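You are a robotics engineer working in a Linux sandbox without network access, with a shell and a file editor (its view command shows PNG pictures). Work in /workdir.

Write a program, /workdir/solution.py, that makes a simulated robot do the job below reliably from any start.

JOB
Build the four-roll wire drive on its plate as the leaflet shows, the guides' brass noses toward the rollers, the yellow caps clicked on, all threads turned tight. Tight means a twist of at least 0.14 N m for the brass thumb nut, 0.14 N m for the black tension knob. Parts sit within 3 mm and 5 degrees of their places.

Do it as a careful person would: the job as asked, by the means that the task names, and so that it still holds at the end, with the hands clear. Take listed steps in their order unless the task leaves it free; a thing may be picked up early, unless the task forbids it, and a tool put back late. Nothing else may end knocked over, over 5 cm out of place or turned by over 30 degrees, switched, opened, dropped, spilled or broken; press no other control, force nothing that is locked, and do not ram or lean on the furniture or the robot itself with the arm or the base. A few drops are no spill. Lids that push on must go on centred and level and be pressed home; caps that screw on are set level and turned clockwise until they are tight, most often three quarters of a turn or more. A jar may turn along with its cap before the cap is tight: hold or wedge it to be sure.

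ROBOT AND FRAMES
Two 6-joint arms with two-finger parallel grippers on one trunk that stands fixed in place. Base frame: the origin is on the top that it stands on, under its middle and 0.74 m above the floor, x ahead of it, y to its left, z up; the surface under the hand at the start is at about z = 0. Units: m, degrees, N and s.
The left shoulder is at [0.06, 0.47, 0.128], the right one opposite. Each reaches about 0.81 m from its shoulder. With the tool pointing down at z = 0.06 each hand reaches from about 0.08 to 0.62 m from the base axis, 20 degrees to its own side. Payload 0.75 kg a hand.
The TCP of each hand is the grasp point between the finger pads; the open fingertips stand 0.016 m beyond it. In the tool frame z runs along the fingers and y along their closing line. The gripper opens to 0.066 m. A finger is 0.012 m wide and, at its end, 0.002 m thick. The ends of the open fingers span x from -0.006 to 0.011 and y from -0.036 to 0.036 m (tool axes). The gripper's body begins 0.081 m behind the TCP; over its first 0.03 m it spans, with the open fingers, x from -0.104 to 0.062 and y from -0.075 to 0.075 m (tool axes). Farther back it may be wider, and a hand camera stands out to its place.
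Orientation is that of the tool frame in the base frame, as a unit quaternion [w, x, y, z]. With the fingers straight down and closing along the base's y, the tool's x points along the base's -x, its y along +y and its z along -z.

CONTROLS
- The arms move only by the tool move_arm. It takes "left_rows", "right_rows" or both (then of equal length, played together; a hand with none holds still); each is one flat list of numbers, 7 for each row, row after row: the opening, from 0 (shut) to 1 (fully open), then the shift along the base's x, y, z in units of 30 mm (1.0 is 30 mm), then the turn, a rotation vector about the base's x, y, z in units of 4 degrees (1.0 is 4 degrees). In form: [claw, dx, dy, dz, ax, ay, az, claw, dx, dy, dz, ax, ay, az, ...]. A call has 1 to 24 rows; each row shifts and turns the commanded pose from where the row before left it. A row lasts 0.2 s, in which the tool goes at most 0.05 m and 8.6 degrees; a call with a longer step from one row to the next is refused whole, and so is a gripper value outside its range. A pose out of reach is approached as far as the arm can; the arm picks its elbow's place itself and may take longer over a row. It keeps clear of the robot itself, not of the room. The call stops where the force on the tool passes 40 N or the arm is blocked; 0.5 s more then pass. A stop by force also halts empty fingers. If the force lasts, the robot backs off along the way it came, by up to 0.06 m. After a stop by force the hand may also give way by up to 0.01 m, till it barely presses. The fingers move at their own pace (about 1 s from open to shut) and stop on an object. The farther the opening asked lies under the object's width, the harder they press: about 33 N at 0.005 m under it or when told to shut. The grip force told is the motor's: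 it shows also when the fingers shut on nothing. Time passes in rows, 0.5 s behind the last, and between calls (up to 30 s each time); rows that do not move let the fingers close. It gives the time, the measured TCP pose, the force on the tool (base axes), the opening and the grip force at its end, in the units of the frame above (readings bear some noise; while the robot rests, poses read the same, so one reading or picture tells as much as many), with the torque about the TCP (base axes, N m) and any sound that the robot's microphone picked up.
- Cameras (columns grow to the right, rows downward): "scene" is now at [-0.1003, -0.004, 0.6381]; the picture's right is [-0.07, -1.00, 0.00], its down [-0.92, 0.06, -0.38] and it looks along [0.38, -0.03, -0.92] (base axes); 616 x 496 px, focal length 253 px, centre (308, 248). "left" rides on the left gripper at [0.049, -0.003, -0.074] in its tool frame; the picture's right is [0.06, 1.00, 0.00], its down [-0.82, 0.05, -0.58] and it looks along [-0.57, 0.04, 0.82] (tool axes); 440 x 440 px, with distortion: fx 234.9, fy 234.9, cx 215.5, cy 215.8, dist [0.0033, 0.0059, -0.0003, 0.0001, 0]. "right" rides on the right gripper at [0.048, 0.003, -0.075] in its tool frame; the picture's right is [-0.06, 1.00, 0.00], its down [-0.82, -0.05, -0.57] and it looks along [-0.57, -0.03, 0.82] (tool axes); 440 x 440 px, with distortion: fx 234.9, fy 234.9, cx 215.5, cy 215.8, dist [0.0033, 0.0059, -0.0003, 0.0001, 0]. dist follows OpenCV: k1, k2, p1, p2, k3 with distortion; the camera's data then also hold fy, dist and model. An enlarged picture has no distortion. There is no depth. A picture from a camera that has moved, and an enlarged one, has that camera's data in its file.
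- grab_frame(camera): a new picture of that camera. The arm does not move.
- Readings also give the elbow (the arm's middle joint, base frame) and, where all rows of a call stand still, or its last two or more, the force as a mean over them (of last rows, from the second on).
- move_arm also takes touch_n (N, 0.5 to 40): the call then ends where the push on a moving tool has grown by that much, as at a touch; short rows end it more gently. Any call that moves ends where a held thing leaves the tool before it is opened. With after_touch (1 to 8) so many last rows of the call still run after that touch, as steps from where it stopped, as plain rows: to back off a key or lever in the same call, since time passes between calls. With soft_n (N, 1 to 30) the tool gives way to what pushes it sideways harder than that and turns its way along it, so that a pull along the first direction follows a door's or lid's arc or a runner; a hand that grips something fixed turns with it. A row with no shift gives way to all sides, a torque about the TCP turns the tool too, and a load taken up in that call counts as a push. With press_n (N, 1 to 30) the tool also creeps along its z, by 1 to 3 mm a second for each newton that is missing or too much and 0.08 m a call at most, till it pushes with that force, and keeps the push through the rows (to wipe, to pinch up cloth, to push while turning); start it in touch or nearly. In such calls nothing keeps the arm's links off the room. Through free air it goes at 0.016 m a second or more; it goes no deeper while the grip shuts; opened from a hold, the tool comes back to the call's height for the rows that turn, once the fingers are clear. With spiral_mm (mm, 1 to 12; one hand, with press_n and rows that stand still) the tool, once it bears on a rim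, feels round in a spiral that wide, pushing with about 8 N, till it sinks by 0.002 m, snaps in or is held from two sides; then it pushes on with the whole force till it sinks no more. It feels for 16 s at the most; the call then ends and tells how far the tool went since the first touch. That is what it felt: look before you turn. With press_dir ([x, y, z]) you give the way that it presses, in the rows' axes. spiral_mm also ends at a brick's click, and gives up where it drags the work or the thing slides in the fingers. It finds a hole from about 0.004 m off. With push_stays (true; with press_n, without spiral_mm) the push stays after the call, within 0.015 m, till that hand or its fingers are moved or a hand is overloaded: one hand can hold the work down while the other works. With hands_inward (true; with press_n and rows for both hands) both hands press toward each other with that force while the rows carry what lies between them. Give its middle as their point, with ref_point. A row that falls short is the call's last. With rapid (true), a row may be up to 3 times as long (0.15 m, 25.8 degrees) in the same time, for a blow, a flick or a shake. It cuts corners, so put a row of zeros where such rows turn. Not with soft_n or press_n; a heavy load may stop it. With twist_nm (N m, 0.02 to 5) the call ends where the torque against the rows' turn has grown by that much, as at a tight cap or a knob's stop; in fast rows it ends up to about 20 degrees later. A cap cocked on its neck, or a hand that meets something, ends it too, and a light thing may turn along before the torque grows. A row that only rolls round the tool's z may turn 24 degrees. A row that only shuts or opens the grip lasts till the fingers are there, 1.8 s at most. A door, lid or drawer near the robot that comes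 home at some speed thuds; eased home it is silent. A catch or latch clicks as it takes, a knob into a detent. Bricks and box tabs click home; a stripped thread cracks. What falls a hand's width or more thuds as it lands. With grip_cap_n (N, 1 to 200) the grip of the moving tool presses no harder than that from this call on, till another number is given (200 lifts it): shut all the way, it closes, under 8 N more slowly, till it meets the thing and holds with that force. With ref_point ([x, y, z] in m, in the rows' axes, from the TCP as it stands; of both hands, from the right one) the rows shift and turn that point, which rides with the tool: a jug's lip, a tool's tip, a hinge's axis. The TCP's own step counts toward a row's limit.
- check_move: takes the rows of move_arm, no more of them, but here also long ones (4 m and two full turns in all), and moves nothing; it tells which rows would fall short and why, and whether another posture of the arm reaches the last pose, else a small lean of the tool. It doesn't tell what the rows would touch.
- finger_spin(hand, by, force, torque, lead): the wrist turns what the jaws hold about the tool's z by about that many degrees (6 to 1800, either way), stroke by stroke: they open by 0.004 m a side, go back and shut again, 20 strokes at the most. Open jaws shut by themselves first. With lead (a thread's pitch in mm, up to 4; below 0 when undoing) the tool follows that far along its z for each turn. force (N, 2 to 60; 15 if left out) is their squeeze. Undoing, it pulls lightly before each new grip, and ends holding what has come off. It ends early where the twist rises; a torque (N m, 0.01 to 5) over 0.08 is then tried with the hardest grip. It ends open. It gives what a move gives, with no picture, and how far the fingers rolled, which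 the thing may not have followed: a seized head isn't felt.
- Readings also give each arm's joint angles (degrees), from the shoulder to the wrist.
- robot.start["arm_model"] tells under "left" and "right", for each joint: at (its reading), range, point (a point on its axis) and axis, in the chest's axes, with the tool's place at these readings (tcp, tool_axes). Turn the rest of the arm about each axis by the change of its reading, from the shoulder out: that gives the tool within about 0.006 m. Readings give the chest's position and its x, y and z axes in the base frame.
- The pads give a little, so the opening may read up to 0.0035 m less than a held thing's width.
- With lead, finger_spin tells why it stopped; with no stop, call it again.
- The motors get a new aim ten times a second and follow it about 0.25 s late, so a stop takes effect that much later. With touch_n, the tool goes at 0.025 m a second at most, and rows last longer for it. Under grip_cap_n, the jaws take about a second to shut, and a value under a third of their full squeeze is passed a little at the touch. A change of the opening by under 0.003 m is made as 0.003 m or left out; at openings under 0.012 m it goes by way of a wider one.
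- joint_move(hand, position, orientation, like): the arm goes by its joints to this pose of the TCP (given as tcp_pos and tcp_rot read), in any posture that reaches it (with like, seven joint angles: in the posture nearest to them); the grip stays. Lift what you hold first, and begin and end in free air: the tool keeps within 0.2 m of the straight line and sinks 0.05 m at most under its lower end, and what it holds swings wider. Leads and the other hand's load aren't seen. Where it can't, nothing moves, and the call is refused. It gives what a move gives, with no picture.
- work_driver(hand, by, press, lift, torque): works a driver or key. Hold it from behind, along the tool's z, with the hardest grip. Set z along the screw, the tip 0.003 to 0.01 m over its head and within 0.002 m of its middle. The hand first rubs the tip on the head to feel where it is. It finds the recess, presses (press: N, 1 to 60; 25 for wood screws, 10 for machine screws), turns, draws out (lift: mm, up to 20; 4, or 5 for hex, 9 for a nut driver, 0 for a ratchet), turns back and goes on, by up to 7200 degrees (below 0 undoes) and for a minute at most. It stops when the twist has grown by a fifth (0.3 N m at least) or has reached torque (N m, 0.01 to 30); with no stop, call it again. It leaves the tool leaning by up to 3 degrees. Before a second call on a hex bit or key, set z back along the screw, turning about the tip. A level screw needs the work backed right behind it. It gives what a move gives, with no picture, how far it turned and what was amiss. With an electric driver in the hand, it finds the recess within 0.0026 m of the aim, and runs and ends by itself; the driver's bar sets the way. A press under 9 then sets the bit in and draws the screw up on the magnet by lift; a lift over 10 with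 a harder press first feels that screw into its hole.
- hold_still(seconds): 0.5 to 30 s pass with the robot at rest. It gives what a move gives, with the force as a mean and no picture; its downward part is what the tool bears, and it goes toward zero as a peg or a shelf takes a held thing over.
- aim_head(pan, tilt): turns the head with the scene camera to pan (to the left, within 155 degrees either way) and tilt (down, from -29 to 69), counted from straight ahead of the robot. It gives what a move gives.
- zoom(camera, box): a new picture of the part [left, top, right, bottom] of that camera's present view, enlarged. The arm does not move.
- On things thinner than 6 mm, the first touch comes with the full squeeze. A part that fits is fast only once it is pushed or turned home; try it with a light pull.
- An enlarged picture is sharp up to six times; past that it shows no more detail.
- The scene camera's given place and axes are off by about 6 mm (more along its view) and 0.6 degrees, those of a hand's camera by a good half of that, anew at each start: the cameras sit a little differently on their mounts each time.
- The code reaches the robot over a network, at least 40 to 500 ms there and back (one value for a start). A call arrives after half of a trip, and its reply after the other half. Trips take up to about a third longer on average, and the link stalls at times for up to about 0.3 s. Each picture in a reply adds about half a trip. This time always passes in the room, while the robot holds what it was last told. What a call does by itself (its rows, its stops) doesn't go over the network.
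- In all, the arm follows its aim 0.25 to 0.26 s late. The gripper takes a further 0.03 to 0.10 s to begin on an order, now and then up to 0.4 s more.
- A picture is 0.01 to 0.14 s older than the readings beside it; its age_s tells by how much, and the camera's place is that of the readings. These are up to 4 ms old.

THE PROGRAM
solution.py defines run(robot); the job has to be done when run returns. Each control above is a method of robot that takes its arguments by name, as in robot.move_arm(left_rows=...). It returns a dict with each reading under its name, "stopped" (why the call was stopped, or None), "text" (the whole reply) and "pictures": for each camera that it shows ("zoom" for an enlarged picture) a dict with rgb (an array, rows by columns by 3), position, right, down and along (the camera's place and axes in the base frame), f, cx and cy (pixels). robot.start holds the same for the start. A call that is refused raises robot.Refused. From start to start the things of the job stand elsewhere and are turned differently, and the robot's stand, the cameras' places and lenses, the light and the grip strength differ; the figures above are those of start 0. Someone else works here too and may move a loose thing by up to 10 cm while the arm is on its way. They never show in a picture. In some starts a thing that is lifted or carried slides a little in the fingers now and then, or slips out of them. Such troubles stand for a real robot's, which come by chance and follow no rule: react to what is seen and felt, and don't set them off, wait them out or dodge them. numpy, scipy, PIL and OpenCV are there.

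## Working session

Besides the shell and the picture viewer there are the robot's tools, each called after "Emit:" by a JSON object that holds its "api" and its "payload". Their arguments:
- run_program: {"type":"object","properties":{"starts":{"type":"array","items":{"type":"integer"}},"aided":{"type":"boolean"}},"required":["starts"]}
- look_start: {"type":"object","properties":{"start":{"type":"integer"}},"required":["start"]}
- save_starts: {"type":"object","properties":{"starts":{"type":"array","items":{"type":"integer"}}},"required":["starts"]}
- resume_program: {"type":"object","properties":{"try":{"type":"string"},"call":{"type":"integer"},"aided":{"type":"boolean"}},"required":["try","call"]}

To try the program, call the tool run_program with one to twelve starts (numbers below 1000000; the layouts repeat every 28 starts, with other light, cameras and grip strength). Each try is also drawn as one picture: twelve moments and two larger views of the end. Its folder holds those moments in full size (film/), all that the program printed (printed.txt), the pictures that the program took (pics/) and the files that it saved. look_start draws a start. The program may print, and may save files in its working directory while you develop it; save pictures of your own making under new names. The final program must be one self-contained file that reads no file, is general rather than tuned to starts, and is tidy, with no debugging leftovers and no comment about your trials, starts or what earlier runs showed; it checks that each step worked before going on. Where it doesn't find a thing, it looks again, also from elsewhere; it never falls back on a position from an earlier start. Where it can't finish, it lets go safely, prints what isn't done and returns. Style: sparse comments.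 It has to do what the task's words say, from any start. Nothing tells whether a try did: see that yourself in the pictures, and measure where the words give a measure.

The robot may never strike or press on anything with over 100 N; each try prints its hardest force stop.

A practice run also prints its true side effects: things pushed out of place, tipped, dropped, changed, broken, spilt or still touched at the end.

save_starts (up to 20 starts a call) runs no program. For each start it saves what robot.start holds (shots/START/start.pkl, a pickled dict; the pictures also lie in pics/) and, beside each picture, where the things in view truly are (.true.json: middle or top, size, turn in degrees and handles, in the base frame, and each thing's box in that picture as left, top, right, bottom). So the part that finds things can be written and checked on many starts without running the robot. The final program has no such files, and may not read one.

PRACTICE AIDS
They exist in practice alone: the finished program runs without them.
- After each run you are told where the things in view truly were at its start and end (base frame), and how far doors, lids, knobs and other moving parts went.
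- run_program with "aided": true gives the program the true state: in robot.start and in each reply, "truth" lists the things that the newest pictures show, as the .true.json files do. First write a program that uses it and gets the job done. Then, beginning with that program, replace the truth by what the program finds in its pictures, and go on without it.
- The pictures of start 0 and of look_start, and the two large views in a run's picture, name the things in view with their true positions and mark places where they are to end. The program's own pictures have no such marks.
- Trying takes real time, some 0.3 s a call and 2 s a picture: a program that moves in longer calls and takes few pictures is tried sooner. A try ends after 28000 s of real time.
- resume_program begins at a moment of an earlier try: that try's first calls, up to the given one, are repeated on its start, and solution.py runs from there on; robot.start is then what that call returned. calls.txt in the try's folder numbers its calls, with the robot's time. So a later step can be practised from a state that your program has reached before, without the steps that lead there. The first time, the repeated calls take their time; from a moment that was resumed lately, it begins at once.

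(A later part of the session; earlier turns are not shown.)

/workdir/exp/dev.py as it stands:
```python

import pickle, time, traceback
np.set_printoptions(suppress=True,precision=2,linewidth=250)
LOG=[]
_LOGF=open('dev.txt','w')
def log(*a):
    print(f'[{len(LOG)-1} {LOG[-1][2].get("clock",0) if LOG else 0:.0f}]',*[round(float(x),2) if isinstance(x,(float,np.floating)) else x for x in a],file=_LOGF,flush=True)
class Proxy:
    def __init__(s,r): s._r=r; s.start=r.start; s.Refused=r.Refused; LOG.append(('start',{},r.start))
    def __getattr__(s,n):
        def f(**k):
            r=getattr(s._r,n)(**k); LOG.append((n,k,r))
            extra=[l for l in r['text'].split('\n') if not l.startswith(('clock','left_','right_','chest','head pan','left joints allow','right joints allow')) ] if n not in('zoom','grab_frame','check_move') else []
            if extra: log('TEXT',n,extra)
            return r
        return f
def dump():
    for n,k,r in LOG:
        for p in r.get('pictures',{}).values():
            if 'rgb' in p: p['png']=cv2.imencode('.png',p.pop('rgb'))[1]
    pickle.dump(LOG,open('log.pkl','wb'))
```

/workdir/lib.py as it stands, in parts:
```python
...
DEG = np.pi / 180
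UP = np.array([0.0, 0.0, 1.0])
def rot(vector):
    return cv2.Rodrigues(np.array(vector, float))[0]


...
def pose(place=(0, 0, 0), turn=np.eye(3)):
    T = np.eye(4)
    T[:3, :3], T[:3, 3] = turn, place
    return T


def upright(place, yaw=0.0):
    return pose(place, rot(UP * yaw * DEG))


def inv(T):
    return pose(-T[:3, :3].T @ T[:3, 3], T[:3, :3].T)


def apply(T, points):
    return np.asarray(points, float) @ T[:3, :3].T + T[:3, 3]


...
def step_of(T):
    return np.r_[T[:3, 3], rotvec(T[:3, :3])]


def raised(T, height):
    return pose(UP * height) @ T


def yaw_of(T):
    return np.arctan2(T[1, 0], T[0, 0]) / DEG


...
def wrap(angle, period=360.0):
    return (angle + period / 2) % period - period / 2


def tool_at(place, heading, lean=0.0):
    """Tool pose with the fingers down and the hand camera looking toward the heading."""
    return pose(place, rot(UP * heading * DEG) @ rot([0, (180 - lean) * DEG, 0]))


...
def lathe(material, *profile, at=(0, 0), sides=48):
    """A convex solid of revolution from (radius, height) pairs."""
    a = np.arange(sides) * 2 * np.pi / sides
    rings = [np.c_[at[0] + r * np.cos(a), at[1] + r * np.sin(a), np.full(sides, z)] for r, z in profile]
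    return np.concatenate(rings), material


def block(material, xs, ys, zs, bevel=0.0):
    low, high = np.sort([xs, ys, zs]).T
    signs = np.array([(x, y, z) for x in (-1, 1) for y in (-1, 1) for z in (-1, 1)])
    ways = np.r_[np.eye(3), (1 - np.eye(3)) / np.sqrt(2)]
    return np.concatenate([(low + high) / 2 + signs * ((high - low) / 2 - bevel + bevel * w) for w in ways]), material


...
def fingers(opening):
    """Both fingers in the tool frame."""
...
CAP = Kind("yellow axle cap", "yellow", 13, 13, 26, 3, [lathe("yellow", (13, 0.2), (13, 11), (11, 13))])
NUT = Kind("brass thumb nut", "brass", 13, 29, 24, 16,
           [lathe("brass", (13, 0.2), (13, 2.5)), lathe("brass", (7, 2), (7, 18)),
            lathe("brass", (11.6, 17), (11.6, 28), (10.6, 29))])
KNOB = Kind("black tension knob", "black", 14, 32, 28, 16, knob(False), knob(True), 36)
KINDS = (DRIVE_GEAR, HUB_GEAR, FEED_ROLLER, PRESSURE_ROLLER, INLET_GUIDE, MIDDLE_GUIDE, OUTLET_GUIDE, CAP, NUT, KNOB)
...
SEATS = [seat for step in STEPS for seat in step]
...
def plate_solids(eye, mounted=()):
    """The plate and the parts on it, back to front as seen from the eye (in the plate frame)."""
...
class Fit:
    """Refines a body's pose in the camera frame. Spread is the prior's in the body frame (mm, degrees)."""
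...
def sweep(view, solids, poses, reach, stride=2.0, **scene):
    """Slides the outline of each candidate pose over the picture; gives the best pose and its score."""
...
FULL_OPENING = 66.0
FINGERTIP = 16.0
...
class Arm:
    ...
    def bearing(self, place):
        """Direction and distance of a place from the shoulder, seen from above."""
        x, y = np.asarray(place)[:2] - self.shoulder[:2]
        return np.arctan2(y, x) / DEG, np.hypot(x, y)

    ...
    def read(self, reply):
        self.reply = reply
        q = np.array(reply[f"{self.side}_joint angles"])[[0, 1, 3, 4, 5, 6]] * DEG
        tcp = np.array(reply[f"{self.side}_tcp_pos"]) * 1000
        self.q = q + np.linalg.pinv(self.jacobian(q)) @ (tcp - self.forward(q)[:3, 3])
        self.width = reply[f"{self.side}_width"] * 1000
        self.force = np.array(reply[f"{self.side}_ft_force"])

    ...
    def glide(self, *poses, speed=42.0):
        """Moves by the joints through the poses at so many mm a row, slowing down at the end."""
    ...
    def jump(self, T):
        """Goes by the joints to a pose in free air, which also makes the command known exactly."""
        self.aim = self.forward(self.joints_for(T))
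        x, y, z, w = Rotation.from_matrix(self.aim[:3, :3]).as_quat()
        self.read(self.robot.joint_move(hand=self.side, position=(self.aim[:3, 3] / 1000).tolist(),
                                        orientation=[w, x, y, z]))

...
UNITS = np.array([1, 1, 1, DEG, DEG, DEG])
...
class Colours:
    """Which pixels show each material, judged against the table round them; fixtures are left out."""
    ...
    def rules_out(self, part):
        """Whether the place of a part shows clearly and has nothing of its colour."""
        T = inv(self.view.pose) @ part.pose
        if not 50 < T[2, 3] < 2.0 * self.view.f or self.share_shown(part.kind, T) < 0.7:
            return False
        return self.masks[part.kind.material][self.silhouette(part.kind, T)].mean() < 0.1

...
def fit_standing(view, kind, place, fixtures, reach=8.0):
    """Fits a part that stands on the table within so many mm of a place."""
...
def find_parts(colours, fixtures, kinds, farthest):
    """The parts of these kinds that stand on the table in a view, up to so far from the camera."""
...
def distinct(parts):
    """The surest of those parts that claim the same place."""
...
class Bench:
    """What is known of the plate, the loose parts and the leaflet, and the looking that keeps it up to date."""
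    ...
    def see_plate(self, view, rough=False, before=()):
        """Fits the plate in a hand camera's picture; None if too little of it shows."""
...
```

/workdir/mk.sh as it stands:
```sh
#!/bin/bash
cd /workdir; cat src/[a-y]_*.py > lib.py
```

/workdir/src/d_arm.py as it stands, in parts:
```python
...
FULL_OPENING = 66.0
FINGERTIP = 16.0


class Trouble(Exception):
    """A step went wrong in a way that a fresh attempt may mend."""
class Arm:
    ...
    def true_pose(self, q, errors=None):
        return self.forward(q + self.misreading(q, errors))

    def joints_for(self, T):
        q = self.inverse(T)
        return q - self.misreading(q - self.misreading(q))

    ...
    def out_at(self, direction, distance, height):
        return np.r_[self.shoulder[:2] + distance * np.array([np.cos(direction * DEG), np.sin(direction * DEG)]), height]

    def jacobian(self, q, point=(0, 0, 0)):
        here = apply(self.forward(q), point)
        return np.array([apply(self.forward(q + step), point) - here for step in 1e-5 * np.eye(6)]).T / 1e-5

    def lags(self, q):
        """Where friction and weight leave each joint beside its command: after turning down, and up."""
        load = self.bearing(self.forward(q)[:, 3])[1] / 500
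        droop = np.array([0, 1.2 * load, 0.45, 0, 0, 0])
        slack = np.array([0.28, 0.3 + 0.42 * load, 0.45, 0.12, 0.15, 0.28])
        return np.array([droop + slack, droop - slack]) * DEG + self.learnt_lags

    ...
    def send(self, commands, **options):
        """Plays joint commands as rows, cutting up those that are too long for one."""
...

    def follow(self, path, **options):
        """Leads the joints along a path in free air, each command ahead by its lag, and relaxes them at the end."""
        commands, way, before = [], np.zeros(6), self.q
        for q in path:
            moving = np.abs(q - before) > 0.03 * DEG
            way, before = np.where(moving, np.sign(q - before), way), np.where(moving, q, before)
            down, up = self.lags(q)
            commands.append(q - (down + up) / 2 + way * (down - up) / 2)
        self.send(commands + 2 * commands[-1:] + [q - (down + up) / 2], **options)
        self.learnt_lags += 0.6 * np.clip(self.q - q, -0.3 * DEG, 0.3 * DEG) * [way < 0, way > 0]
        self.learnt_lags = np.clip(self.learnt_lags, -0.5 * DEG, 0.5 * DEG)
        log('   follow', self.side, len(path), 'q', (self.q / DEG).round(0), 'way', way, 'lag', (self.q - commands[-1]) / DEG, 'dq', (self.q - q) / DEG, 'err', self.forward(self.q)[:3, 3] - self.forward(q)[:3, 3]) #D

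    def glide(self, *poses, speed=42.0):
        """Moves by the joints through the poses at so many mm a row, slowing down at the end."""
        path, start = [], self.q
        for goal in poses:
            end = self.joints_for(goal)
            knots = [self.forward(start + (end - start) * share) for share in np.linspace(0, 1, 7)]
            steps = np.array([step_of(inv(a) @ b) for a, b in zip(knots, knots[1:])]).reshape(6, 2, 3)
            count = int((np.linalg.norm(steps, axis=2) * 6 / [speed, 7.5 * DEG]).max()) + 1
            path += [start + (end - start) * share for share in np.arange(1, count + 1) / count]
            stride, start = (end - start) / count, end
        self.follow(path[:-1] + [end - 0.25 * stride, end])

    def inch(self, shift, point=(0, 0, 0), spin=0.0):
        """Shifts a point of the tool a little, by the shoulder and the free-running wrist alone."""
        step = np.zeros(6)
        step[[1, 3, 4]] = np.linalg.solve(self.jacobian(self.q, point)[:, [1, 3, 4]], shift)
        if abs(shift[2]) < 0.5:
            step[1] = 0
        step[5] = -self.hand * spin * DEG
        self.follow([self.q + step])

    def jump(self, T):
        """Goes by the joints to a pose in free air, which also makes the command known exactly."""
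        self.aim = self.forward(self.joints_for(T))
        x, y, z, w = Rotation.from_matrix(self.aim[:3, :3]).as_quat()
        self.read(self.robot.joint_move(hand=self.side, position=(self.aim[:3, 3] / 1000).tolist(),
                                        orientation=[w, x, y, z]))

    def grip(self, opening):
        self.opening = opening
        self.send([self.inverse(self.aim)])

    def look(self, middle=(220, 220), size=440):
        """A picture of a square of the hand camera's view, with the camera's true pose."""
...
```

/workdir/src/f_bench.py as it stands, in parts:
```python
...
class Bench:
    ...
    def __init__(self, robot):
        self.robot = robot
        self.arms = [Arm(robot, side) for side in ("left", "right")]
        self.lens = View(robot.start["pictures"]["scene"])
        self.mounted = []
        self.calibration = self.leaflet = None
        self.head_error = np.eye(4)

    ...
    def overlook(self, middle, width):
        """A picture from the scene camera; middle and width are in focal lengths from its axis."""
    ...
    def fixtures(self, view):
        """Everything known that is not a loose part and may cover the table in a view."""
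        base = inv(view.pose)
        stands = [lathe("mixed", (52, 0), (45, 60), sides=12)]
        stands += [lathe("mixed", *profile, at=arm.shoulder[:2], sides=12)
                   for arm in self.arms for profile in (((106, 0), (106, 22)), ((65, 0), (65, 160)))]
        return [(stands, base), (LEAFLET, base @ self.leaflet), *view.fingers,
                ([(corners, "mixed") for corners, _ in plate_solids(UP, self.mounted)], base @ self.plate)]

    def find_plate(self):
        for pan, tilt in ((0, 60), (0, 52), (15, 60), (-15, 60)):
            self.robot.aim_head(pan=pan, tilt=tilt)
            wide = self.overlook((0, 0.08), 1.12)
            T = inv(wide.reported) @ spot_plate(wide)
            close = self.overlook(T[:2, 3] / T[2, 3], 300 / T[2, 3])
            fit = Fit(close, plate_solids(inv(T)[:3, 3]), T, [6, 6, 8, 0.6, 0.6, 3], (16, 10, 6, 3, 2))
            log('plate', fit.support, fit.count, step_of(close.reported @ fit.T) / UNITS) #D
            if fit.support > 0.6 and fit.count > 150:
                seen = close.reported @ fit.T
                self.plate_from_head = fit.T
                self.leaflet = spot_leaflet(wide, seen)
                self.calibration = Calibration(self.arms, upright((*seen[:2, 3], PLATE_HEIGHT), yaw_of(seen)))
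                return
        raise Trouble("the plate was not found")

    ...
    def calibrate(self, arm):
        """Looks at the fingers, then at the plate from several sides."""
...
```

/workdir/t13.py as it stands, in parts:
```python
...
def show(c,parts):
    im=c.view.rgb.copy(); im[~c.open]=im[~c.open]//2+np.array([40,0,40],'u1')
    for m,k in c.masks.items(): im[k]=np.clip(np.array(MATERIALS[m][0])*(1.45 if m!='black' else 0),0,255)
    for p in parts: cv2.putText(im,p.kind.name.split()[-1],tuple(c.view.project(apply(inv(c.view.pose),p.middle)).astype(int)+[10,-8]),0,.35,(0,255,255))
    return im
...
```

```bash
cd /workdir && cat > src/e_grasp.py <<'EOF'
# ---------------------------------------------------------------- grasps and the room they need

LEANS = (0, 10, -10, 20, -20, 30, -30)
PAD_DEPTH = 12.0


class Obstacle:
    """The upright box or cylinder round a solid, reaching down without end."""

    def __init__(self, corners, T, owner=None):
        low, high = corners.min(0), corners.max(0)
        middle, half = (low + high)[:2] / 2, (high - low)[:2] / 2
        is_round = np.linalg.norm(corners[:, :2] - middle, axis=1).max() < 1.05 * half.min()
        self.radius = half.min() if is_round else 0.0
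        self.half, self.owner = half - self.radius, owner
        self.to_own = inv(T @ pose((*middle, high[2])))

    def distance(self, points):
        p = apply(self.to_own, points)
        beyond = np.abs(p[..., :2]) - self.half
        side = np.linalg.norm(np.maximum(beyond, 0), axis=-1) + np.minimum(beyond.max(-1), 0) - self.radius
        return np.hypot(np.maximum(side, 0), np.maximum(p[..., 2], 0)) + np.minimum(np.maximum(side, p[..., 2]), 0)


def clearance(obstacles, points, enough=30.0):
    """The least distance of each set of points (the last two axes) from the obstacles."""
    flat = points.reshape(-1, 3)
    least = np.full(len(flat), enough)
    for obstacle in obstacles:
        near = np.abs(flat @ obstacle.to_own[0, :3] + obstacle.to_own[0, 3]) < obstacle.half[0] + obstacle.radius + enough
        if near.any():
            least[near] = np.minimum(least[near], obstacle.distance(flat[near]))
    return least.reshape(points.shape[:-1]).min(-1)


def finger_points(opening):
    rim = np.array([[1, 0, 0, 0], [0, 1, 0, 0], [0, 0, 1, 0], [0, 0, 0, 1], [0, 0.5, 0, 0.5]])
    shares = np.r_[0:0.5:0.06, 0.6:1.01:0.2]
    return np.concatenate([rim @ (corners[:4] * (1 - share) + corners[4:] * share)
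                           for corners, material in fingers(opening)
                           for share in (shares if material == "black" else (0.3, 0.6, 1))])


def body_points():
    """Points on the gripper's rail, camera and bracket."""
    rail = [(x, y, -81) for x in (-30, 30) for y in range(-75, 76, 25)]
    camera = [(70, y, z) for y in (-18, 18) for z in (-62, -110)]
    bracket = [(x, y, z) for x in (-104, -65) for y in (-50, 0, 50) for z in (-81, -140)]
    return np.array(rail + camera + bracket, float)


class Grasp:
    """A way to hold a part: the hand turned about the part's axis and leaning about its closing line."""

    def __init__(self, kind, turn, lean):
        self.kind, self.turn, self.lean = kind, turn, lean
        lengthwise = kind.is_guide and turn % 180 != 0
        self.width, height = (23.0, 26.0) if lengthwise else (kind.grip_width, kind.grip_height)
        self.frame = upright((0, 0, height + FINGERTIP - PAD_DEPTH), turn)
        self.hold = pose((0 if kind in (NUT, KNOB) else 2.5, 0, PAD_DEPTH)) @ inv(tool_at((0, 0, 0), 0, lean))
        self.style = (lean, turn % kind.period if kind.is_guide else 0)
        self.awkwardness = (lean / 20) ** 2 + 4 * lengthwise
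        self.opening = FULL_OPENING

    def tool(self, T):
        """The tool's pose for the part at pose T."""
        return T @ self.frame @ inv(self.hold)


def best_grasps(arms, obstacles, kind, T, lift, gaps, leans=LEANS):
    """For each arm and style of grasp, the cost and the best grasp that is free from a pose to so far above it."""
    grasps = [Grasp(kind, turn, lean) for lean in leans for turn in range(0, 360, 90 if kind.is_guide else 15)]
    tools = np.array([grasp.tool(T) for grasp in grasps])
    close = [obstacle for obstacle in obstacles if obstacle.distance(T[:3, 3]) < 130]
    body_room = clearance(obstacles, np.array([apply(tool, body_points()) for tool in tools]))
    finger_room = np.array([clearance(close, np.array([apply(tool, finger_points(grasp.width + 2 * gap))
                                                       for grasp, tool in zip(grasps, tools)])) for gap in gaps])
    margins = np.minimum(finger_room, 1.5 * np.array(gaps)[:, None])
    best = {}
    for grasp, tool, room, margin in zip(grasps, tools, body_room, margins.T):
        grasp.opening = grasp.width + 2 * gaps[margin.argmax()]
        grasp.room = margin.max()
        if room < 10 or grasp.room < 1.5:
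            continue
        for arm in arms:
            ease = min(arm.ease(tool), arm.ease(raised(tool, lift)))
            if ease < 0:
                continue
            twist = wrap(yaw_of(T) + grasp.turn - arm.bearing(T[:3, 3])[0])
            cost = grasp.awkwardness + 12 / grasp.room + 20 / room + 12 / (ease + 4) + (twist / 120) ** 2
            if cost < best.get((arm, grasp.style), (np.inf,))[0]:
                best[arm, grasp.style] = cost, grasp
    return best


EOF
python - <<'EOF'
s=open('/workdir/src/f_bench.py').read()
s=s.replace('''        self.mounted = []
''','''        self.parts, self.mounted = [], []
        self.stands = [lathe("mixed", (52, 0), (45, 60), sides=12)]
        self.stands += [lathe("mixed", *profile, at=arm.shoulder[:2], sides=12)
                        for arm in self.arms for profile in (((106, 0), (106, 22)), ((65, 0), (65, 160)))]
''')
s=s.replace('''        stands = [lathe("mixed", (52, 0), (45, 60), sides=12)]
        stands += [lathe("mixed", *profile, at=arm.shoulder[:2], sides=12)
                   for arm in self.arms for profile in (((106, 0), (106, 22)), ((65, 0), (65, 160)))]
        return [(stands, base),''','''        return [(self.stands, base),''')
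s=s.replace('''    def find_plate(self):''','''    def obstacles(self, but=None):
        """What the hands must keep clear of, but for one loose part."""
        behind_leaflet = block("mixed", (-3, 200), (-220, 220), (0, 320))
        pole = lathe("mixed", (28, 0), (28, 700), at=(-10, 0), sides=12)
        bodies = [([*self.stands, pole], np.eye(4)), ([behind_leaflet], self.leaflet),
                  (plate_solids(UP), self.plate), *((seat.kind.plain, self.plate @ seat.pose) for seat in self.mounted),
                  *((part.kind.plain, part.pose) for part in self.parts if part is not but)]
        return [Obstacle(corners, T) for solids, T in bodies for corners, _ in solids]

    def take_in(self, views, farthest=np.inf):
        """Brings the list of loose parts up to date with what these views show."""
        kinds = [kind for kind in KINDS if any(seat.kind is kind and seat not in self.mounted for seat in SEATS)]
        solid = [Obstacle(plate_solids(UP)[2][0], self.plate)] + [Obstacle(corners, np.eye(4)) for corners, _ in self.stands]
        found = []
        for view in views:
            fixtures = self.fixtures(view)
            colours = Colours(view, fixtures)
            self.parts = [part for part in self.parts if not colours.rules_out(part)]
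            found += find_parts(colours, fixtures, kinds, farthest)
        found = distinct(part for part in found if clearance(solid, part.middle[None]) > 0)
        self.parts = found + [part for part in self.parts if all(part.distance(new.middle) > 22 for new in found)]
        for p in found: log('   found', p.kind.name, p.pose[:3, 3], round(yaw_of(p.pose)), p.score, np.array(p.dbg)) #D
        return found

    def survey(self):
        self.take_in([self.overlook((aside, 0.08), 1.12) for aside in (-0.52, 0, 0.52)])

    def set_up(self):
        """Finds the plate, calibrates both arms and the scene camera on it, and finds the parts."""
        for arm in self.arms:
            arm.jump(arm.park)
        view, fit = self.find_plate()
        for arm in self.arms:
            self.calibrate(arm)
            arm.glide(arm.park)
        self.head_error = inv(view.reported) @ self.plate @ inv(fit.T)
        self.survey()

    def find_plate(self):''')
s=s.replace('''                self.plate_from_head = fit.T
''','').replace('''yaw_of(seen)))
                return
''','''yaw_of(seen)))
                return close, fit
''')
open('/workdir/src/f_bench.py','w').write(s)
EOF
cat t14.py t15.py | head -60
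```

```text
from t13 import *
O={}
for s in range(2,14):
    L,b,vs,tr=bench(s); A=[];B=[]
    v=vs[0]; fx=b.fixtures(v)
    for p in find_parts(Colours(v,fx),fx,KINDS):
        d=[p.distance(np.array(t['centre'])*1e3) for t in tr]; k=int(np.argmin(d))
        if d[k]<16 and p.score>.75 and p.distance(b.plate[:3,3])<300: A.append(p.middle); B.append(np.array(tr[k]['centre'])*1e3)
    A=np.array(A);B=np.array(B)
    r=least_squares(lambda x:(apply(upright((x[0],x[1],0),x[2]),A)-B)[:,:2].ravel(),np.zeros(3),loss='soft_l1')
    P=upright((*r.x[:2],0),r.x[2])@b.plate
    b=Bench(Replay(L))
    for a in b.arms: a.jump(a.park)
    b.calibration=Calibration(b.arms,D[s][0]); b.calibration.x=D[s][1]; b.calibration.adopt(D[s][1]); b.calibration.solve=lambda:None; b.robot.i=7
    sp=b.see_plate; b.see_plate=lambda v,rough: sp(v)
    for a in b.arms: b.calibrate(a); a.glide(a.park)
    print(s,P[:2,3],round(yaw_of(P),2),'cal',b.plate[:2,3]-P[:2,3],round(yaw_of(b.plate)-yaw_of(P),2),'scene',D[s][0][:2,3]-P[:2,3],r.fun.std().round(1))
    c=b.calibration; del c.solve
    for a in b.arms: a.robot=a.reply=None
    O[s]=(c,P)
pickle.dump(O,open('cal9b.pkl','wb'))
from vt import *
O=pickle.load(open('cal9b.pkl','rb'))
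for s,(c,P) in O.items():
    c0=(c.misses(c.x)[34:]**2).sum()
    c.first_plate=P; c.PLATE_SPREAD=np.array([.5,.5,2,.1]); c.x[30:]=0; c.solve(); c.solve()
    print(s,c0.round(1),(c.misses(c.x)[34:]**2).sum().round(1),c.x[:9],c.x[15:24],c.x[30:])
```

```bash
cd /workdir && python - <<'EOF'
s=open('/workdir/src/d_arm.py').read()
s=s.replace('''        self.learnt_lags += 0.6 * np.clip(self.q - q, -0.3 * DEG, 0.3 * DEG) * [way < 0, way > 0]
        self.learnt_lags = np.clip(self.learnt_lags, -0.5 * DEG, 0.5 * DEG)
''','''        if free:
            self.learnt_lags += LEARNING * np.clip(self.q - q, -0.3 * DEG, 0.3 * DEG) * [way < 0, way > 0]
            self.learnt_lags = np.clip(self.learnt_lags, -0.5 * DEG, 0.5 * DEG)
''').replace('def follow(self, path, **options):','def follow(self, path, free=True):').replace('''[q - (down + up) / 2], **options)''','''[q - (down + up) / 2])''')
s=s.replace('''FINGERTIP = 16.0
''','''FINGERTIP = 16.0
LEARNING = np.array([0.6, 0.6, 0.6, 0.3, 0.3, 0.3])
STIFFNESS = np.array([205, 205, 205, 60, 60, 60]) * 1000.0
''')
s=s.replace('def glide(self, *poses, speed=42.0):','def glide(self, *poses, speed=42.0, free=True):').replace('[end - 0.25 * stride, end])','[end - 0.25 * stride, end], free)')
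s=s.replace('def inch(self, shift, point=(0, 0, 0), spin=0.0):','def inch(self, shift, point=(0, 0, 0), spin=0.0, free=True):').replace('self.follow([self.q + step])','self.follow([self.q + step * share for share in np.linspace(0, 1, int(abs(shift[2]) / 4) + 2)[1:]], free)')
s=s.replace('''    def jump(self, T):''','''    def press(self, force, point=(0, 0, 0)):
        """Pushes straight down with a point of the tool, on top of the joints' friction, and relaxes again."""
        down, up = self.lags(self.q)
        rest = self.q - (down + up) / 2
        strain = -force * self.jacobian(self.q, point)[2] / STIFFNESS
        strain[1:3] += (down - up)[1:3] / 2
        self.send([rest + strain * share for share in (0.4, 0.7, 1, 1, 1, 0.3, 0)])

    def jump(self, T):''')
open('/workdir/src/d_arm.py','w').write(s)
EOF
cat > src/g_job.py <<'EOF'
# ---------------------------------------------------------------- the job

CARRY_HEIGHT = 150.0
HOVER = 42.0
PICK_GAPS, RELEASE_GAPS = (8, 5, 3), (4, 2.5)


class Load:
    """A part in the fingers, with its hold as the hand camera last saw it."""

    def __init__(self, arm, grasp):
        self.arm, self.grasp, self.kind, self.hold = arm, grasp, grasp.kind, grasp.hold
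        self.solids = [(apply(inv(grasp.frame), corners), material) for corners, material in self.kind.fine]
        self.phase = 0.0

    @property
    def in_camera(self):
        return inv(self.arm.mount) @ self.hold @ upright((0, 0, 0), self.phase)

    @property
    def foot(self):
        """The part's pose in the tool frame."""
        return self.hold @ inv(self.grasp.frame)

    def measure(self):
        arm = self.arm
        middle = self.in_camera[:3, 3]
        view = arm.look(220 + middle[:2] / middle[2] * 235, 180)
        toothed = self.kind.period and not self.kind.is_guide
        phases = np.linspace(-0.5, 0.5, 7)[1:] * self.kind.period if toothed else [0]
        guesses = [inv(arm.mount) @ self.hold @ upright((0, 0, dz), phase) for phase in phases for dz in (-3, 0, 3)]
        T, _ = sweep(view, self.solids, guesses, 24, 2, before=view.fingers)
        fit = Fit(view, self.solids, T, [2, 1, 2, 0.3, 2, 3], (6, 4, 3, 2, 2), before=view.fingers)
        seen = arm.mount @ fit.T
        log('hold', fit.support, fit.count, step_of(inv(self.grasp.hold) @ seen) / UNITS, 'width', arm.width) #D
        self.phase = 0.0 if self.kind.is_guide else yaw_of(inv(self.grasp.hold) @ seen)
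        self.hold = seen @ upright((0, 0, 0), -self.phase)


class Job:
    def __init__(self, robot):
        self.robot, self.bench = robot, Bench(robot)
        self.load = None

    def travel(self, arm, goal):
        """Takes a hand up, across and down to a pose, round the leaflet if need be."""
        for other in self.bench.arms:
            if other is not arm and np.linalg.norm(other.tool[:3, 3] - other.park[:3, 3]) > 30:
                self.travel(other, other.park)
        if np.hypot(*(arm.tool - goal)[:2, 3]) < 15 and np.linalg.norm(step_of(inv(goal) @ arm.tool)[3:]) < 12 * DEG:
            return arm.glide(goal)
        start, end = self.aloft(arm, arm.tool), self.aloft(arm, goal)
        obstacles, hand = self.bench.obstacles(), np.r_[body_points(), finger_points(FULL_OPENING)[::9] + 15 * UP]
        for limit in (800, 500, 440, 380, 320):
            route = [self.between(arm, start, end, share, limit) for share in (0.2, 0.5, 0.8)]
            knots = [arm.joints_for(T) for T in (start, *route, end)]
            passing = [arm.true_pose(a + (b - a) * share) for a, b in zip(knots, knots[1:]) for share in (0.25, 0.75)]
            room = clearance(obstacles, np.array([apply(T, hand) for T in (start, end, *passing)]), 15.0)
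            if room[2:].min() >= room[:2].min() - 1:
                break
        log('travel', arm.side, limit, room) #D
        arm.glide(start, *route, end, goal)

    @staticmethod
    def aloft(arm, T):
        """The pose at carrying height above another, leaning outward where the arm would fall short."""
        T = raised(T, max(0.0, CARRY_HEIGHT - T[2, 3]))
        sideways = rot(UP * arm.bearing(T[:3, 3])[0] * DEG)[:, 1]
        leaning = [pose(T[:3, 3], rot(-sideways * lean * DEG) @ T[:3, :3]) for lean in (0, 3, -3, 6, -6, 10, -10, 15, 20)]
        return max(leaning, key=lambda T: min(arm.ease(T), 4))

    @staticmethod
    def between(arm, start, end, share, limit):
        a, b = arm.joints_for(start), arm.joints_for(end)
        T = arm.true_pose(a + (b - a) * share)
        direction, distance = arm.bearing(T[:3, 3])
        return pose(arm.out_at(direction, min(distance, limit), max(T[2, 3], CARRY_HEIGHT)), T[:3, :3])

    def picks(self, part):
        return best_grasps(self.bench.arms, self.bench.obstacles(part), part.kind, part.pose, HOVER, PICK_GAPS)

    def plan(self, seat):
        bench = self.bench
        mounts = best_grasps(bench.arms, bench.obstacles(), seat.kind, bench.plate @ seat.pose, seat.top - seat.height + 10,
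                             RELEASE_GAPS, (0,) if seat.kind in (NUT, KNOB) else LEANS)
        plans = [(cost + mounts[key][0], key[0], part, grasp, mounts[key][1])
                 for part in bench.parts if part.kind is seat.kind
                 for key, (cost, grasp) in self.picks(part).items() if key in mounts]
        return min(plans, key=lambda plan: plan[0])[1:]

    def fetch(self, seat):
        bench = self.bench
        for _ in range(6):
            arm, part, grasp, mount = self.plan(seat)
            log('plan', seat.name, arm.side, part.pose[:3, 3], 'pick', grasp.turn, grasp.lean, grasp.room, grasp.opening, 'mount', mount.turn, mount.room) #D
            hover = raised(grasp.tool(part.pose), HOVER)
            off = step_of(inv(hover) @ arm.tool)
            if np.linalg.norm(off[:3]) < 20 and np.linalg.norm(off[3:]) < 20 * DEG:
                break
            arm.opening = FULL_OPENING
            self.travel(arm, hover)
            bench.take_in([arm.look()], 230)
        goal = grasp.tool(part.pose)
        arm.opening = grasp.opening
        arm.glide(hover, hover, goal, speed=14)
        view = arm.look()
        fit = fit_standing(view, part.kind, part.pose[:3, 3], bench.fixtures(view), 5)
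        off = step_of(inv(grasp.hold) @ arm.mount @ fit.T @ pose(grasp.frame[:3, 3])) / UNITS
        log('at part', fit.support, fit.count, off, (view.pose @ fit.T)[:3, 3]) #D
        arm.grip(0)
        log('gripped', arm.width, arm.reply[arm.side + '_grip_force']) #D
        arm.glide(hover, speed=20)
        self.load = Load(arm, mount)
        self.load.measure()

    def locate(self):
        """The plate's pose as the hand that holds the load sees it."""
        load = self.load
        view = load.arm.look()
        fit = self.bench.see_plate(view, before=[(load.solids, load.in_camera)])
        return view.pose @ fit.T if fit else self.bench.plate

    def mount(self, seat):
        load, bench = self.load, self.bench
        arm = load.arm
        self.travel(arm, raised(bench.plate @ seat.pose, seat.top - seat.height + 7) @ inv(load.foot))
        load.measure()
        where = lambda: step_of(inv(plate @ upright((*seat.at, 0), yaw_of(seat.pose))) @ arm.tool @ load.foot) / UNITS
        for _ in range(6):
            plate = self.locate()
            foot = arm.tool @ load.foot
            miss = apply(plate, (*seat.at, seat.entry + 2.5)) - foot[:3, 3]
            spin = wrap(yaw_of(plate @ seat.pose) - yaw_of(foot)) * seat.kind.is_guide
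            log('align', where()) #D
            if np.hypot(*miss[:2]) < 0.4 and miss[2] > -2 and abs(spin) < 1:
                break
            if np.hypot(*miss[:2]) > 1.2:
                miss[2] += seat.top - seat.entry
            if -2 < miss[2] < 1.5:
                miss[2] = 0
            arm.inch(miss, load.foot[:3, 3], spin)
        arm.inch(miss - 6.5 * UP, load.foot[:3, 3], spin, free=False)
        log('pushed', where(), arm.force) #D
        plate = self.locate()
        log('pushed', where(), arm.force) #D
        if where()[2] > seat.entry - 1.5 and seat.kind not in (CAP, NUT, KNOB):
            raise Trouble("did not enter")
        if seat.kind not in (CAP, NUT, KNOB):
            arm.glide(plate @ seat.pose @ inv(load.foot), speed=6, free=False)
            log('down', where(), arm.force) #D
        arm.press(25 if seat.kind is CAP else 4, load.foot[:3, 3])
        log('pressed', where(), arm.force) #D
        load.measure()
        plate = self.locate()
        log('seen', where(), arm.force) #D
        if seat.kind in (NUT, KNOB):
            raise Trouble("thread")
        arm.grip(load.grasp.opening)
        arm.glide(raised(arm.tool, 35), speed=15)
        self.load = None
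        bench.mounted.append(seat)


EOF
cat > exp/e7.py <<'EOF'
def run(robot):
    robot=Proxy(robot)
    try:
        j=Job(robot); b=j.bench
        b.set_up()
        for seat in SEATS[:3]:
            j.fetch(seat); j.mount(seat)
    except Exception: log(traceback.format_exc())
    finally: dump()
EOF
./mk.sh; cat > t16.py <<'EOF'
from t13 import *
import time
lib.log=lambda *a:None
for s in range(2,14):
    L,b,vs,tr=bench(s); t=time.time()
    b.take_in(vs[:3]); from collections import Counter
    c=Counter(p.kind.name for p in b.parts); need=Counter(x.kind.name for x in SEATS)
    print(s,len(b.parts),c-need,need-c,round(time.time()-t,1),[(p.kind.name,p.middle.round(),round(p.score,2)) for p in b.parts if p.score<.6])
    j=Job.__new__(Job); j.bench=b; out=[]; t=time.time()
    for seat in SEATS:
        try:
            arm,part,g,m=j.plan(seat); out.append(f'{arm.side[0]}{g.lean}/{g.room:.0f}/{m.room:.1f}')
        except ValueError:
            out.append('RELAY'); part=([p for p in b.parts if p.kind is seat.kind]+[None])[0]
        if part: b.parts.remove(part)
        b.mounted.append(seat)
    print('   ',b.plate[:2,3].round(),' '.join(out),round(time.time()-t,1))
EOF
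python t16.py
```

```text
2 18 Counter() Counter() 1.6 [('black hub gear', array([128.,  55.,  10.]), np.float64(0.52))]
    [217.  20.] RELAY RELAY RELAY RELAY RELAY RELAY RELAY RELAY RELAY RELAY RELAY RELAY RELAY RELAY RELAY RELAY RELAY RELAY 0.5
3 20 Counter({'black tension knob': 2}) Counter() 1.5 [('black tension knob', array([ 156., -422.,   11.]), np.float64(0.51)), ('black tension knob', array([ -43., -416.,   16.]), np.float64(0.4))]
    [274.  22.] RELAY RELAY RELAY RELAY RELAY RELAY RELAY RELAY RELAY RELAY RELAY RELAY RELAY RELAY RELAY RELAY RELAY RELAY 0.4
4 18 Counter() Counter() 1.8 []
    [317. -32.] RELAY RELAY RELAY RELAY RELAY RELAY RELAY RELAY RELAY RELAY RELAY RELAY RELAY RELAY RELAY RELAY RELAY RELAY 0.4
5 21 Counter({'black tension knob': 2, 'black hub gear': 1}) Counter() 1.9 [('black hub gear', array([-44., 430.,  11.]), np.float64(0.48)), ('black tension knob', array([ -42., -521.,   17.]), np.float64(0.36)), ('black tension knob', array([197., -38.,  17.]), np.float64(0.35))]
    [271.  19.] RELAY RELAY RELAY RELAY RELAY RELAY RELAY RELAY RELAY RELAY RELAY RELAY RELAY RELAY RELAY RELAY RELAY RELAY 0.5
6 19 Counter({'black tension knob': 1}) Counter() 1.6 [('black tension knob', array([239.,  23.,  17.]), np.float64(0.33))]
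    [314. -28.] RELAY RELAY RELAY RELAY RELAY RELAY RELAY RELAY RELAY RELAY RELAY RELAY RELAY RELAY RELAY RELAY RELAY RELAY 0.4
7 18 Counter() Counter() 1.6 []
    [315. 119.] RELAY RELAY RELAY RELAY RELAY RELAY RELAY RELAY RELAY RELAY RELAY RELAY RELAY RELAY RELAY RELAY RELAY RELAY 0.4
8 18 Counter() Counter() 1.6 []
    [313.  72.] RELAY RELAY RELAY RELAY RELAY RELAY RELAY RELAY RELAY RELAY RELAY RELAY RELAY RELAY RELAY RELAY RELAY RELAY 0.4
9 18 Counter() Counter() 1.5 []
    [318.  67.] RELAY RELAY RELAY RELAY RELAY RELAY RELAY RELAY RELAY RELAY RELAY RELAY RELAY RELAY RELAY RELAY RELAY RELAY 0.4
10 20 Counter({'black hub gear': 2}) Counter() 1.6 [('black hub gear', array([ -47., -422.,   11.]), np.float64(0.37)), ('black hub gear', array([-45., 421.,  11.]), np.float64(0.3))]
    [269.  22.] RELAY RELAY RELAY RELAY RELAY RELAY RELAY RELAY RELAY RELAY RELAY RELAY RELAY RELAY RELAY RELAY RELAY RELAY 0.5
11 21 Counter({'black tension knob': 2, 'black hub gear': 1}) Counter() 1.7 [('black tension knob', array([ -42., -518.,   16.]), np.float64(0.38)), ('black hub gear', array([ -45., -422.,   11.]), np.float64(0.33)), ('black tension knob', array([191.,  -3.,  16.]), np.float64(0.33))]
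    [266. -80.] RELAY RELAY RELAY RELAY RELAY RELAY RELAY RELAY RELAY RELAY RELAY RELAY RELAY RELAY RELAY RELAY RELAY RELAY 0.4
12 18 Counter() Counter() 1.8 []
    [267. -81.] RELAY RELAY RELAY RELAY RELAY RELAY RELAY RELAY RELAY RELAY RELAY RELAY RELAY RELAY RELAY RELAY RELAY RELAY 0.5
13 19 Counter({'black tension knob': 1}) Counter() 1.7 [('black tension knob', array([-44., 419.,  16.]), np.float64(0.4))]
    [318.  19.] RELAY RELAY RELAY RELAY RELAY RELAY RELAY RELAY RELAY RELAY RELAY RELAY RELAY RELAY RELAY RELAY RELAY RELAY 0.5
```

```bash
cd /workdir && python - <<'EOF'
s=open('/workdir/src/f_bench.py').read()
s=s.replace('''((65, 0), (65, 160)))]
''','''((65, 0), (65, 160)))]
        self.stands += [block("mixed", (x - 200, x - 60), (y - 56, y + 56), (0, 70)) for x, y, _ in
                        (arm.shoulder for arm in self.arms)]
''').replace("clearance(solid, part.middle[None]) > 0","clearance(solid, part.pose[None, :3, 3]) > part.kind.grip_width / 2 - 3")
open('/workdir/src/f_bench.py','w').write(s)
s=open('t16.py').read().replace("except ValueError:","except ValueError as e:\n            if 'empty' not in str(e): raise")
open('t16.py','w').write(s)
EOF
./mk.sh; python t16.py 2>&1 | tail -30 | cut -c1-260
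```

```text
2 18 Counter() Counter() 1.5 [('black hub gear', array([128.,  55.,  10.]), np.float64(0.52))]
Traceback (most recent call last):
  File "/workdir/t16.py", line 12, in <module>
    arm,part,g,m=j.plan(seat); out.append(f'{arm.side[0]}{g.lean}/{g.room:.0f}/{m.room:.1f}')
                 ~~~~~~^^^^^^
  File "/workdir/lib.py", line 1103, in plan
    mounts = best_grasps(bench.arms, bench.obstacles(), seat.kind, bench.plate @ seat.pose, seat.top - seat.height + 10,
  File "/workdir/lib.py", line 872, in best_grasps
    finger_room = np.array([clearance(close, np.array([apply(tool, finger_points(grasp.width + 2 * gap))
                                                                   ~~~~~~~~~~~~~^^^^^^^^^^^^^^^^^^^^^^^
  File "/workdir/lib.py", line 835, in finger_points
    return np.concatenate([rim @ (corners[:4] * (1 - share) + corners[4:] * share)
                                  ~~~~~~~~~~~~~~~~~~~~~~~~~~^~~~~~~~~~~~~~~~~~~~~
ValueError: operands could not be broadcast together with shapes (4,3) (8,3) 
```

```bash
cd /workdir && python - <<'EOF'
s=open('/workdir/src/e_grasp.py').read()
old=s[s.index('def finger_points'):s.index('def body_points')]
s=s.replace(old,'''def finger_points(opening):
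    """Points along the fingers' edges, most closely toward their tips."""
    (lower, _), _, (upper, _), _ = fingers(opening)
    rim = np.r_[np.eye(4), [[0, 0.5, 0, 0.5]]]
    shares = np.r_[0:0.5:0.06, 0.6:1.01:0.2][:, None, None]
    points = np.r_[(rim @ (lower[:4] * (1 - shares) + lower[4:] * shares)).reshape(-1, 3), upper]
    return np.r_[points, points * [1, -1, 1]]


''')
open('/workdir/src/e_grasp.py','w').write(s)
EOF
./mk.sh; python t16.py 2>&1 | tail -30 | cut -c1-260
```

```text
2 18 Counter() Counter() 1.4 [('black hub gear', array([128.,  55.,  10.]), np.float64(0.52))]
    [217.  20.] r0/12/6.0 l0/12/6.0 l0/12/6.0 l0/12/6.0 l10/6/6.0 r0/12/5.8 l0/12/5.8 r0/12/5.8 r0/12/5.8 l10/7/6.0 l0/12/6.0 l-10/12/6.0 r0/12/3.0 r0/12/3.0 r0/12/6.0 r0/12/6.0 l0/12/6.0 r0/12/6.0 6.0
3 18 Counter() Counter() 1.2 []
    [274.  22.] l0/12/6.0 l0/12/6.0 l0/12/6.0 l0/12/6.0 r0/12/6.0 r0/12/5.8 r0/12/5.8 r10/12/5.6 r0/12/5.8 l0/12/3.9 l0/12/6.0 l0/12/6.0 l0/12/3.0 r0/12/3.0 r0/12/6.0 r0/12/6.0 l0/12/6.0 r0/12/6.0 6.2
4 18 Counter() Counter() 1.6 []
    [317. -32.] l0/12/6.0 l0/12/6.0 l10/12/6.0 l0/12/6.0 l-10/12/6.0 r0/12/5.8 r0/12/5.8 l0/12/5.8 r0/12/5.8 l0/12/3.9 l10/12/6.0 l20/12/6.0 r0/12/3.0 r0/12/3.0 r0/12/6.0 r0/12/6.0 l0/12/6.0 r0/12/6.0 6.4
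5 18 Counter() Counter() 1.6 []
    [271.  19.] l0/12/6.0 l0/12/6.0 l0/12/6.0 l0/12/6.0 l0/10/6.0 r0/12/5.8 r10/10/5.6 r10/12/5.6 r10/8/5.6 l0/12/3.9 r10/8/6.0 l10/12/6.0 r0/12/3.0 r0/12/3.0 r0/12/6.0 r0/12/6.0 l0/12/6.0 r0/12/6.0 6.7
6 18 Counter() Counter() 1.6 []
    [314. -28.] r0/12/6.0 l0/12/6.0 l10/12/6.0 l0/12/6.0 l10/12/6.0 r0/12/5.8 r0/9/5.8 r0/12/5.8 r0/12/5.8 l0/12/3.9 l0/12/6.0 l20/12/6.0 r0/12/3.0 r0/9/3.0 r0/12/6.0 r0/12/6.0 l0/12/6.0 r0/12/6.0 7.0
7 18 Counter() Counter() 1.8 []
    [315. 119.] l0/12/6.0 l0/12/6.0 l0/12/6.0 l0/12/6.0 l-10/12/6.0 l0/12/5.8 l10/12/5.6 l30/12/4.8 r20/12/5.1 l0/12/3.9 l0/12/6.0 l0/12/6.0 l0/12/3.0 l10/12/2.1 l0/9/6.0 RELAY l0/12/6.0 RELAY 7.0
8 18 Counter() Counter() 1.7 []
    [313.  72.] l0/12/6.0 l0/12/6.0 l0/12/6.0 l0/12/6.0 l0/12/6.0 r20/12/5.1 r0/12/5.8 l0/12/5.8 r10/12/5.6 l0/12/3.9 l0/12/6.0 l10/12/6.0 r-20/12/1.8 r0/12/3.0 RELAY r0/12/6.0 l0/12/6.0 r0/12/6.0 7.3
9 18 Counter() Counter() 1.8 []
    [318.  67.] l0/12/6.0 l0/12/6.0 l0/12/6.0 l0/12/6.0 l0/12/6.0 r20/12/5.1 r0/12/5.8 l30/12/4.8 r10/9/5.6 l0/12/3.9 l0/12/6.0 l0/12/6.0 l-10/11/2.3 r0/12/3.0 RELAY r0/12/6.0 l0/12/6.0 r0/12/6.0 6.7
10 18 Counter() Counter() 1.7 []
    [269.  22.] l0/12/6.0 l0/12/6.0 r0/12/6.0 l0/12/6.0 l0/11/6.0 r0/12/5.8 r0/12/5.8 r10/12/5.6 r0/12/5.8 l0/12/3.9 l-10/12/6.0 l0/12/6.0 r10/12/2.1 r0/12/3.0 r0/12/6.0 r0/12/6.0 l0/12/6.0 r0/12/6.0 7.2
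11 18 Counter() Counter() 1.8 []
    [266. -80.] r0/12/6.0 l0/12/6.0 r10/12/6.0 l0/12/6.0 l20/12/4.9 r0/12/5.8 r0/12/5.8 r-10/9/5.4 r-10/6/5.4 l10/12/3.9 l0/12/6.0 r0/12/6.0 r0/12/3.0 r0/12/3.0 r0/12/6.0 r0/12/6.0 l0/12/6.0 r0/12/6.0 7.2
12 18 Counter() Counter() 1.8 []
    [267. -81.] r0/11/6.0 l0/12/6.0 r0/8/6.0 l0/12/6.0 l20/12/4.9 r0/12/5.8 r0/12/5.8 r0/12/5.8 r0/12/5.8 l10/12/3.9 l0/12/6.0 r10/12/6.0 r0/12/3.0 r0/12/3.0 r0/12/6.0 RELAY r0/12/6.0 RELAY 6.9
13 18 Counter() Counter() 1.5 []
    [318.  19.] r0/12/6.0 l0/12/6.0 l0/12/6.0 l0/12/6.0 l10/12/6.0 r10/12/5.6 r0/12/5.8 l0/12/5.8 r0/12/5.8 l0/12/3.9 l0/12/6.0 l10/12/6.0 r10/12/2.1 r0/5/3.0 l0/12/6.0 r0/12/6.0 l0/10/6.0 r0/12/6.0 7.6
```

```bash
cd /workdir && cat lib.py exp/dev.py exp/e7.py > solution.py
```

```text
(no output)
```

Emit:
{"api": "run_program", "payload": {"starts": [2,3], "aided": true}}

```text
start 2: the program ran to its end; ended at 118 s after 80 calls; force stops 0; side effects: wf gear1 is still touched; picture: runs/010_start2/film.png
truly, at the start (base frame, m): cream drive gear middle [0.055, 0.101, 0.011], turned 160.0 degrees; black hub gear middle [0.127, 0.054, 0.011], turned 20.0 degrees; red feed roller middle [0.337, -0.361, 0.006], turned 28.0 degrees; black hub gear middle [0.471, 0.331, 0.011], turned -88.0 degrees; red feed roller middle [0.084, -0.076, 0.006], turned 56.0 degrees; black hub gear middle [0.414, 0.186, 0.011], turned -168.0 degrees; green pressure roller middle [0.311, -0.137, 0.006], turned 65.0 degrees; black hub gear middle [0.13, 0.295, 0.011], turned 177.0 degrees; green pressure roller middle [0.218, -0.285, 0.006], turned 77.0 degrees; blue inlet guide middle [0.286, 0.185, 0.016], turned -121.0 degrees; white middle guide middle [0.135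, 0.135, 0.016], turned -108.0 degrees; orange outlet guide middle [0.207, 0.459, 0.016], turned 136.0 degrees; brass thumb nut middle [0.292, -0.232, 0.015], turned -94.0 degrees; brass thumb nut middle [-0.012, -0.183, 0.015], turned 104.0 degrees; yellow axle cap middle [0.416, -0.327, 0.007], turned -129.0 degrees; yellow axle cap middle [0.227, -0.218, 0.007], turned -76.0 degrees
truly, at the end (base frame, m): cream drive gear middle [0.178, 0.02, 0.055], turned 146.0 degrees; black hub gear middle [0.127, 0.054, 0.011], turned 20.0 degrees; red feed roller middle [0.337, -0.361, 0.006], turned 28.0 degrees; black hub gear middle [0.197, 0.056, 0.073], turned -150.0 degrees; red feed roller middle [0.084, -0.076, 0.006], turned 56.0 degrees; black hub gear middle [0.414, 0.186, 0.011], turned -168.0 degrees; green pressure roller middle [0.311, -0.137, 0.006], turned 65.0 degrees; black hub gear middle [0.13, 0.295, 0.011], turned 177.0 degrees; green pressure roller middle [0.218, -0.285, 0.006], turned 77.0 degrees; blue inlet guide middle [0.286, 0.185, 0.016], turned -121.0 degrees; white middle guide middle [0.135, 0.135, 0.016], turned -108.0 degrees; orange outlet guide middle [0.207, 0.459, 0.016], turned 136.0 degrees; brass thumb nut middle [0.292, -0.232, 0.015], turned -94.0 degrees; brass thumb nut middle [-0.012, -0.183, 0.015], turned 104.0 degrees; yellow axle cap middle [0.416, -0.327, 0.007], turned -129.0 degrees; yellow axle cap middle [0.227, -0.218, 0.007], turned -76.0 degrees

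start 3: the program ran to its end; ended at 72 s after 44 calls; force stops 0; side effects: wf pinion is still touched; picture: runs/010_start3/film.png
truly, at the start (base frame, m): cream drive gear middle [0.226, 0.314, 0.011], turned 77.0 degrees; black hub gear middle [0.16, 0.033, 0.011], turned -80.0 degrees; red feed roller middle [0.065, -0.306, 0.006], turned -117.0 degrees; black hub gear middle [0.394, 0.085, 0.011], turned -167.0 degrees; red feed roller middle [0.167, -0.373, 0.006], turned 144.0 degrees; black hub gear middle [0.327, 0.237, 0.011], turned 73.0 degrees; green pressure roller middle [0.061, -0.204, 0.006], turned 20.0 degrees; black hub gear middle [0.243, 0.504, 0.011], turned -4.0 degrees; green pressure roller middle [0.264, -0.16, 0.006], turned -161.0 degrees; blue inlet guide middle [0.152, 0.189, 0.016], turned 144.0 degrees; white middle guide middle [0.283, 0.345, 0.016], turned -109.0 degrees; orange outlet guide middle [0.171, 0.282, 0.016], turned -72.0 degrees; brass thumb nut middle [0.454, -0.293, 0.015], turned 14.0 degrees; brass thumb nut middle [0.238, -0.273, 0.015], turned -144.0 degrees; yellow axle cap middle [0.45, 0.13, 0.007], turned 43.0 degrees; yellow axle cap middle [0.168, -0.126, 0.007], turned -73.0 degrees
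truly, at the end (base frame, m): cream drive gear middle [0.229, 0.015, 0.077], turned 48.0 degrees; black hub gear middle [0.16, 0.033, 0.011], turned -80.0 degrees; red feed roller middle [0.065, -0.306, 0.006], turned -117.0 degrees; black hub gear middle [0.394, 0.085, 0.011], turned -167.0 degrees; red feed roller middle [0.167, -0.373, 0.006], turned 144.0 degrees; black hub gear middle [0.327, 0.237, 0.011], turned 73.0 degrees; green pressure roller middle [0.061, -0.204, 0.006], turned 20.0 degrees; black hub gear middle [0.243, 0.504, 0.011], turned -4.0 degrees; green pressure roller middle [0.264, -0.16, 0.006], turned -161.0 degrees; blue inlet guide middle [0.152, 0.189, 0.016], turned 144.0 degrees; white middle guide middle [0.283, 0.345, 0.016], turned -109.0 degrees; orange outlet guide middle [0.171, 0.282, 0.016], turned -72.0 degrees; brass thumb nut middle [0.454, -0.293, 0.015], turned 14.0 degrees; brass thumb nut middle [0.238, -0.273, 0.015], turned -144.0 degrees; yellow axle cap middle [0.45, 0.13, 0.007], turned 43.0 degrees; yellow axle cap middle [0.168, -0.126, 0.007], turned -73.0 degrees
```

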